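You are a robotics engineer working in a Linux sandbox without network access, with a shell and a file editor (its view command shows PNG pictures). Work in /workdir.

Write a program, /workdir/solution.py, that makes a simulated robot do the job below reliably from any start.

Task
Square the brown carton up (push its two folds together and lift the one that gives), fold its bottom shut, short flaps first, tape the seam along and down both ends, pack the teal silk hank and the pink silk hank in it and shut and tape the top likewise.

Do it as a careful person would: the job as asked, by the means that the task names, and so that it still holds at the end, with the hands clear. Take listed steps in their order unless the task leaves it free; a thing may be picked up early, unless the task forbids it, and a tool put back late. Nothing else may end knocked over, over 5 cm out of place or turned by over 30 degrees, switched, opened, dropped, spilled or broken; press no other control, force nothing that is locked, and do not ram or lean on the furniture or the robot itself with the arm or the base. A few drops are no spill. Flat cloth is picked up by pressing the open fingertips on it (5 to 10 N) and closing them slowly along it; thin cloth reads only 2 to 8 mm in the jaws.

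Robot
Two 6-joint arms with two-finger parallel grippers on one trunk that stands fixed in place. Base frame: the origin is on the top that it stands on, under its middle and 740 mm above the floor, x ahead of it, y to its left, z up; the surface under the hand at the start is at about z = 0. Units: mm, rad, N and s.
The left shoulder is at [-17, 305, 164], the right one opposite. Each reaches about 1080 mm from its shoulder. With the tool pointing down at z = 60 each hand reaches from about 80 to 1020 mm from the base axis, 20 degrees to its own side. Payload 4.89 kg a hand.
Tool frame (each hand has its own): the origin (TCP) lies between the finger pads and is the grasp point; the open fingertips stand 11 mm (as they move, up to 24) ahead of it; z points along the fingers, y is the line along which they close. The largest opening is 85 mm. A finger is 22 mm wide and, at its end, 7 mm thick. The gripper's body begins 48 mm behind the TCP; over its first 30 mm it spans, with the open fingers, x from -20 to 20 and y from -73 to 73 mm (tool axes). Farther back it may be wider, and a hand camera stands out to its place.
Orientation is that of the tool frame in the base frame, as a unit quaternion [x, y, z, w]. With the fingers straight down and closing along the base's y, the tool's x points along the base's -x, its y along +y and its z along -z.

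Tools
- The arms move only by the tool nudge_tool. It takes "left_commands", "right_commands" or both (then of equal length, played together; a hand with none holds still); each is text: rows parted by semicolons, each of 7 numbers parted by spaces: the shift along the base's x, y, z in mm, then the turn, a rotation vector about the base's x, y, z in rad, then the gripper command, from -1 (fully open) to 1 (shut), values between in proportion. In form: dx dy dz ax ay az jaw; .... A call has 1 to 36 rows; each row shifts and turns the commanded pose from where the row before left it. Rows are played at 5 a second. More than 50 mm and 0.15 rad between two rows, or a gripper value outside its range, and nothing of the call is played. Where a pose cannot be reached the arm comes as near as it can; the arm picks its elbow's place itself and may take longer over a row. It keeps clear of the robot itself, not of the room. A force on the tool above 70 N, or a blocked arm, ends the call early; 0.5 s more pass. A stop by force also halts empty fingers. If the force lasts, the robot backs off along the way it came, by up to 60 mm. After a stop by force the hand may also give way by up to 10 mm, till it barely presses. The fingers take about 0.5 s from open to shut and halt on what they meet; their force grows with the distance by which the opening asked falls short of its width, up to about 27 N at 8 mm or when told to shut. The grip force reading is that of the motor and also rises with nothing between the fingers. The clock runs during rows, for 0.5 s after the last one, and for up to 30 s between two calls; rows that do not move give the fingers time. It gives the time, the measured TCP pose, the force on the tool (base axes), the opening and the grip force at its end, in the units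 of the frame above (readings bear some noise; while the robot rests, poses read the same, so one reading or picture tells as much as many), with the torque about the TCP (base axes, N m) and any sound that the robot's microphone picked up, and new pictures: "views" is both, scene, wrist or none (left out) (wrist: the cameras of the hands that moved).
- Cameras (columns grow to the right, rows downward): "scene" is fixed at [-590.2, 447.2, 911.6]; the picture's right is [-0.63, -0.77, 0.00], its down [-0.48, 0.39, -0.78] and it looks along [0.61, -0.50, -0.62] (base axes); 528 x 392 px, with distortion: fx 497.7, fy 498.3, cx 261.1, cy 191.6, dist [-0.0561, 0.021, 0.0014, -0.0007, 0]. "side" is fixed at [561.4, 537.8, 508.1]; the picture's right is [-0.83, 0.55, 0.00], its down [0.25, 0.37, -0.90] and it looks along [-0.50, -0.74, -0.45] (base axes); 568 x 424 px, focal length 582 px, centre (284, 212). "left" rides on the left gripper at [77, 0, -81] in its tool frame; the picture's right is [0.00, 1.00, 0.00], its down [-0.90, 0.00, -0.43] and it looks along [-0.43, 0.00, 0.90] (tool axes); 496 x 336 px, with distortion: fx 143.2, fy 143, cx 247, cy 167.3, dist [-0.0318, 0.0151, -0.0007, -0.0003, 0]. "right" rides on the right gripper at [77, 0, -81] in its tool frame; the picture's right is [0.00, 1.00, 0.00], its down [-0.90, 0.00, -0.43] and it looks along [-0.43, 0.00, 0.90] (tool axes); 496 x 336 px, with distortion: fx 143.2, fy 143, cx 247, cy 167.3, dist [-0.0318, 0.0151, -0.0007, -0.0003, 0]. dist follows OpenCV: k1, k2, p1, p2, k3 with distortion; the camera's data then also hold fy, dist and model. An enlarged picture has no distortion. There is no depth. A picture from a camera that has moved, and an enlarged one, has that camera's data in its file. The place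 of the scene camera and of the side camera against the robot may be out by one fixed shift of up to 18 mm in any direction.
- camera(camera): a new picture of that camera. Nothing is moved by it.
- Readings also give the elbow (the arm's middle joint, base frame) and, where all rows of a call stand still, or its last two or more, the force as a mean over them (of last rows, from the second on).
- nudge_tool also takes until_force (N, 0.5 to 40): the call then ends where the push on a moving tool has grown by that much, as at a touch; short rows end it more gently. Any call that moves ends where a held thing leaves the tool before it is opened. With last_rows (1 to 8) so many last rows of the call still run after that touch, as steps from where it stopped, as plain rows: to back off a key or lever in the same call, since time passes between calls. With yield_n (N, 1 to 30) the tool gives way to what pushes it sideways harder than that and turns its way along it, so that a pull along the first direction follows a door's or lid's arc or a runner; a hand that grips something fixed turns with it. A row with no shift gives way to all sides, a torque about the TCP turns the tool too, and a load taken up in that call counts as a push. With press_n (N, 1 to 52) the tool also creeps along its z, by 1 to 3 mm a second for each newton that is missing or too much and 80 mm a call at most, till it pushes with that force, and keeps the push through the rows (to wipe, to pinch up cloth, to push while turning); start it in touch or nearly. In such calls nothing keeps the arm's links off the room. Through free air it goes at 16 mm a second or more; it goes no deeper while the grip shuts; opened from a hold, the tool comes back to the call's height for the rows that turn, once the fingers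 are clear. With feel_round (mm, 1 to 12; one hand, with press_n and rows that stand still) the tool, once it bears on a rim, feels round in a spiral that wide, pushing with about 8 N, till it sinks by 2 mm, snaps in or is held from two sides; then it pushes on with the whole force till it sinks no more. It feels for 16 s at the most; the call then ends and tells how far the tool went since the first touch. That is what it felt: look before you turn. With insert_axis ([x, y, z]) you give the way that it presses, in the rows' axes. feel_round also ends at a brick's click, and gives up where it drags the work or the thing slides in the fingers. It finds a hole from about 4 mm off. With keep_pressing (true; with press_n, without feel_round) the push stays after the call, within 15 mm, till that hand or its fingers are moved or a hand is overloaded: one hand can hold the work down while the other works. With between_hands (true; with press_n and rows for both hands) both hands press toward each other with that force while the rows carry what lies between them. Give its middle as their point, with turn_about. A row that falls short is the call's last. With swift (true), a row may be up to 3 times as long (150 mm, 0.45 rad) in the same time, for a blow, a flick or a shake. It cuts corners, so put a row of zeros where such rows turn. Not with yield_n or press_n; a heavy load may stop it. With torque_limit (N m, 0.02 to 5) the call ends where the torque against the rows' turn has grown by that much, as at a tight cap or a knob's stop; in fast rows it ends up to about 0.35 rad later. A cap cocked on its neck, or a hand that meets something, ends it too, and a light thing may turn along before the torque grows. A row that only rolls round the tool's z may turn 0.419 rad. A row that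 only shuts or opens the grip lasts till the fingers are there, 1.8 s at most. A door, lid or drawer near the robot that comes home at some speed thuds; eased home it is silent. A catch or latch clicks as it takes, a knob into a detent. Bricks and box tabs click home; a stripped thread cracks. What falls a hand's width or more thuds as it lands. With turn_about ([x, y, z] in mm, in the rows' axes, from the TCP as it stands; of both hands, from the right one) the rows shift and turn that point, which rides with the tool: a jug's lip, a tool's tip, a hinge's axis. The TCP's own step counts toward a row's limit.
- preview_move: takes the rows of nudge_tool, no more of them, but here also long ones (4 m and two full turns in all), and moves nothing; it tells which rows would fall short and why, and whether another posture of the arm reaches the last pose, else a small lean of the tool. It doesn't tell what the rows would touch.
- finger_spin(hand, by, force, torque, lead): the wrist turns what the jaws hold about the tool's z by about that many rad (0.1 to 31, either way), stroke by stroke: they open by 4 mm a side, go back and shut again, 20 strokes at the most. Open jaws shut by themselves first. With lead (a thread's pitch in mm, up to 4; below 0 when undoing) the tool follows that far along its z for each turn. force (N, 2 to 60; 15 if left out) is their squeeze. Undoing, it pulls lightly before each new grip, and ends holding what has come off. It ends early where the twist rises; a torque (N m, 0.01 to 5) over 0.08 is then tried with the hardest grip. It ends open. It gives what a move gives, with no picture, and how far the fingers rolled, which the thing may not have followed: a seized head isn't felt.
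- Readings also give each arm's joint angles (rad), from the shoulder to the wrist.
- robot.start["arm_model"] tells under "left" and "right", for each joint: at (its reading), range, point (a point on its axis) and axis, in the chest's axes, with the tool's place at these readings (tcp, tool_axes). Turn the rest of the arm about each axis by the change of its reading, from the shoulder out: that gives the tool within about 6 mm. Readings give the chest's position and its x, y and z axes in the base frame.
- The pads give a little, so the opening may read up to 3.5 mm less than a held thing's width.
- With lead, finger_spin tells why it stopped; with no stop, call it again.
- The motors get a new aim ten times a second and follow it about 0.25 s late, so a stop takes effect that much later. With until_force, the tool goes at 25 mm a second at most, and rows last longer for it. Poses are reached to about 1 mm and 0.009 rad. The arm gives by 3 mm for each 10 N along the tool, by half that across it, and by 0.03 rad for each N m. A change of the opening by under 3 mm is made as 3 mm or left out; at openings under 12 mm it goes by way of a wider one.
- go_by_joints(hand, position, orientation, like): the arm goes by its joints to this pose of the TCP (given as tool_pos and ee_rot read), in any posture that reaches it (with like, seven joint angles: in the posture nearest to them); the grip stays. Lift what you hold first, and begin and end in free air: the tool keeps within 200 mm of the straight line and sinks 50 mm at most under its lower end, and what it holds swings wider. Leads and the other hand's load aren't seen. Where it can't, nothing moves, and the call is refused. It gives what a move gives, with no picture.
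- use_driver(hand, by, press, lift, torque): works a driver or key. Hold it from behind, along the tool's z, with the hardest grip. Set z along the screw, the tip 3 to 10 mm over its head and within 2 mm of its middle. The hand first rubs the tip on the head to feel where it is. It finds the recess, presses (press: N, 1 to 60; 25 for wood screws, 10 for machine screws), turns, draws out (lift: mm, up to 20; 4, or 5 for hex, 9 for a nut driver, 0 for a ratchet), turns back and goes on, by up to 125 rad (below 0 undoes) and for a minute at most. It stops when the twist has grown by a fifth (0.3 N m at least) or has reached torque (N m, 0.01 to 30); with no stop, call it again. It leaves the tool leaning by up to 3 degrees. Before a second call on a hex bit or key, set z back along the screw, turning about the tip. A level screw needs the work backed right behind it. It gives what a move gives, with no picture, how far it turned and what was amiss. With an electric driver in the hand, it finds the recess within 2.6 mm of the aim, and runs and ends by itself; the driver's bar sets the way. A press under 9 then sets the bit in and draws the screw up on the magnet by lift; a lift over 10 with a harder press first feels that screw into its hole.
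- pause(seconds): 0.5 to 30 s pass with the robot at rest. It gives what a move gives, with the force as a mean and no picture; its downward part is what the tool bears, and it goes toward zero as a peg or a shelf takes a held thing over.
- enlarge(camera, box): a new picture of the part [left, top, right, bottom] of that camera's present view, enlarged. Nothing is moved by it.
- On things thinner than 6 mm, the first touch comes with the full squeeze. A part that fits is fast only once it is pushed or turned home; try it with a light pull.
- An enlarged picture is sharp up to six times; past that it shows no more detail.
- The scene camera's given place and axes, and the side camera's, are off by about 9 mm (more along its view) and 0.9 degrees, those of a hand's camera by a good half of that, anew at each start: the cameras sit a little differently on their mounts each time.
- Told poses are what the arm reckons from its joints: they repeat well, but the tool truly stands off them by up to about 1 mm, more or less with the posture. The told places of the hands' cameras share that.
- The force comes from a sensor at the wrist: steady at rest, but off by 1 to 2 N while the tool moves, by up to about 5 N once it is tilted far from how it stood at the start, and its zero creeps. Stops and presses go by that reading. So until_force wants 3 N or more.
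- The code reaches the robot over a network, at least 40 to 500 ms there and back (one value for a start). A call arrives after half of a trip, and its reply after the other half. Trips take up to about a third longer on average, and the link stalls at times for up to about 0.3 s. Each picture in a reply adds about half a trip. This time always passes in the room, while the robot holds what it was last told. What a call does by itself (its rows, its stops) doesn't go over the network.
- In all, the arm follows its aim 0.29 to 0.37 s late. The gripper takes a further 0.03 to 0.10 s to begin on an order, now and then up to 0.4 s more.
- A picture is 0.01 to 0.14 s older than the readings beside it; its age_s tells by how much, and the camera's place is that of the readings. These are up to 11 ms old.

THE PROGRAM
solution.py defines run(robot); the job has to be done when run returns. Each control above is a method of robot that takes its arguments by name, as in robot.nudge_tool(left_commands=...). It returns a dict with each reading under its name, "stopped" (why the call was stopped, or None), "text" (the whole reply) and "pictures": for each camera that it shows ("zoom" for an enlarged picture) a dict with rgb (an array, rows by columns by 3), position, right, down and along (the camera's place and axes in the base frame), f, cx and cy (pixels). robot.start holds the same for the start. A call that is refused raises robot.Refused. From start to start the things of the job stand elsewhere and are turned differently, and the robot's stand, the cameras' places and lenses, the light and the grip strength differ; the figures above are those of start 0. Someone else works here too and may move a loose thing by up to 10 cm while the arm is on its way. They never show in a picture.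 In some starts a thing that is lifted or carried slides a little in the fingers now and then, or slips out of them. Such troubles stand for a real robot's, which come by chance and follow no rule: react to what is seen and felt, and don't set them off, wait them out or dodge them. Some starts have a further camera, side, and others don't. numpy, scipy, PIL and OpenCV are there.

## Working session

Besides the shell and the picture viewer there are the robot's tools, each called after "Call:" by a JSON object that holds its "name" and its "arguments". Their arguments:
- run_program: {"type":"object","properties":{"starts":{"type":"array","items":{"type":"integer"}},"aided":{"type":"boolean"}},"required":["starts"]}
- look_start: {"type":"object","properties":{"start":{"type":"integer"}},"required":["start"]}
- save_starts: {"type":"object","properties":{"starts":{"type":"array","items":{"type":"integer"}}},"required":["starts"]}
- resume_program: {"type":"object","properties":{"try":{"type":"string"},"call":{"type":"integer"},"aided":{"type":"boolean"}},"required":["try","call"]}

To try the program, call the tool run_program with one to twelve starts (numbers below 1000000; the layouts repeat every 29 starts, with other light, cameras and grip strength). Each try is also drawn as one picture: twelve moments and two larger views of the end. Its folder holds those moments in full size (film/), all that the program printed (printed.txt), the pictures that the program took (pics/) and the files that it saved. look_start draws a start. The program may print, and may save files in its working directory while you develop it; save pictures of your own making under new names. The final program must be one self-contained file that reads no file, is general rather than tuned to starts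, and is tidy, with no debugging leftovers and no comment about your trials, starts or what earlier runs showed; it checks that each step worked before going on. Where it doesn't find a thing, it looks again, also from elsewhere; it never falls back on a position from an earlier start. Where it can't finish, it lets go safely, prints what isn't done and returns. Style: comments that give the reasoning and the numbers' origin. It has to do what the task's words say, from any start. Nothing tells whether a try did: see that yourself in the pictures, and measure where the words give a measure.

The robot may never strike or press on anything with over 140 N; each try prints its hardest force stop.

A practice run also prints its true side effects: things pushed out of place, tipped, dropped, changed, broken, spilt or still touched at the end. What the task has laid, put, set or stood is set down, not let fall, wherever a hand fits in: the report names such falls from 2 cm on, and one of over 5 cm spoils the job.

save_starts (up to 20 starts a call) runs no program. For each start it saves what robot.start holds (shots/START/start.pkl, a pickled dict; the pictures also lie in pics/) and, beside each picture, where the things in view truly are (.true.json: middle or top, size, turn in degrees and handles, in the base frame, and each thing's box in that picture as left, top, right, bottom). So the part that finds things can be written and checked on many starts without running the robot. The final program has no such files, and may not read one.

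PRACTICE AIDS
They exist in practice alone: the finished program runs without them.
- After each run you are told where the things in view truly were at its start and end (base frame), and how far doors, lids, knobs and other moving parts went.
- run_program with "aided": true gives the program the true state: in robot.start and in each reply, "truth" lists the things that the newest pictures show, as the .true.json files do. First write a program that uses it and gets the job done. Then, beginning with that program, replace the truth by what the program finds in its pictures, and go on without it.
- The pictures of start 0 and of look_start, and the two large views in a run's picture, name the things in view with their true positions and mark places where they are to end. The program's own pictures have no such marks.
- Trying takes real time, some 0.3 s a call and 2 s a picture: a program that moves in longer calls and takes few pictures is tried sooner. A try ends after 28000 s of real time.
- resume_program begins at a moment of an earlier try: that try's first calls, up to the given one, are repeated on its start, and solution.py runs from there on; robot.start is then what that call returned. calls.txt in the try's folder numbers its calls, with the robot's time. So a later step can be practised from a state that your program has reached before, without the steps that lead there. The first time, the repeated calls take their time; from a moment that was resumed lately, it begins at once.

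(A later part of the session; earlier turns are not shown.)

View /tmp/slip098.png

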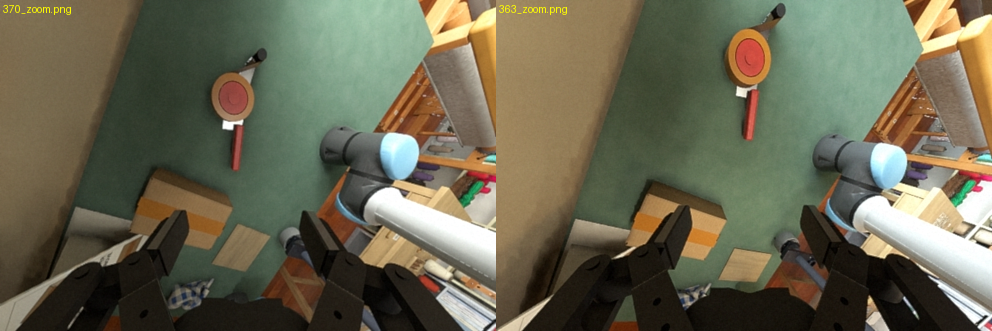

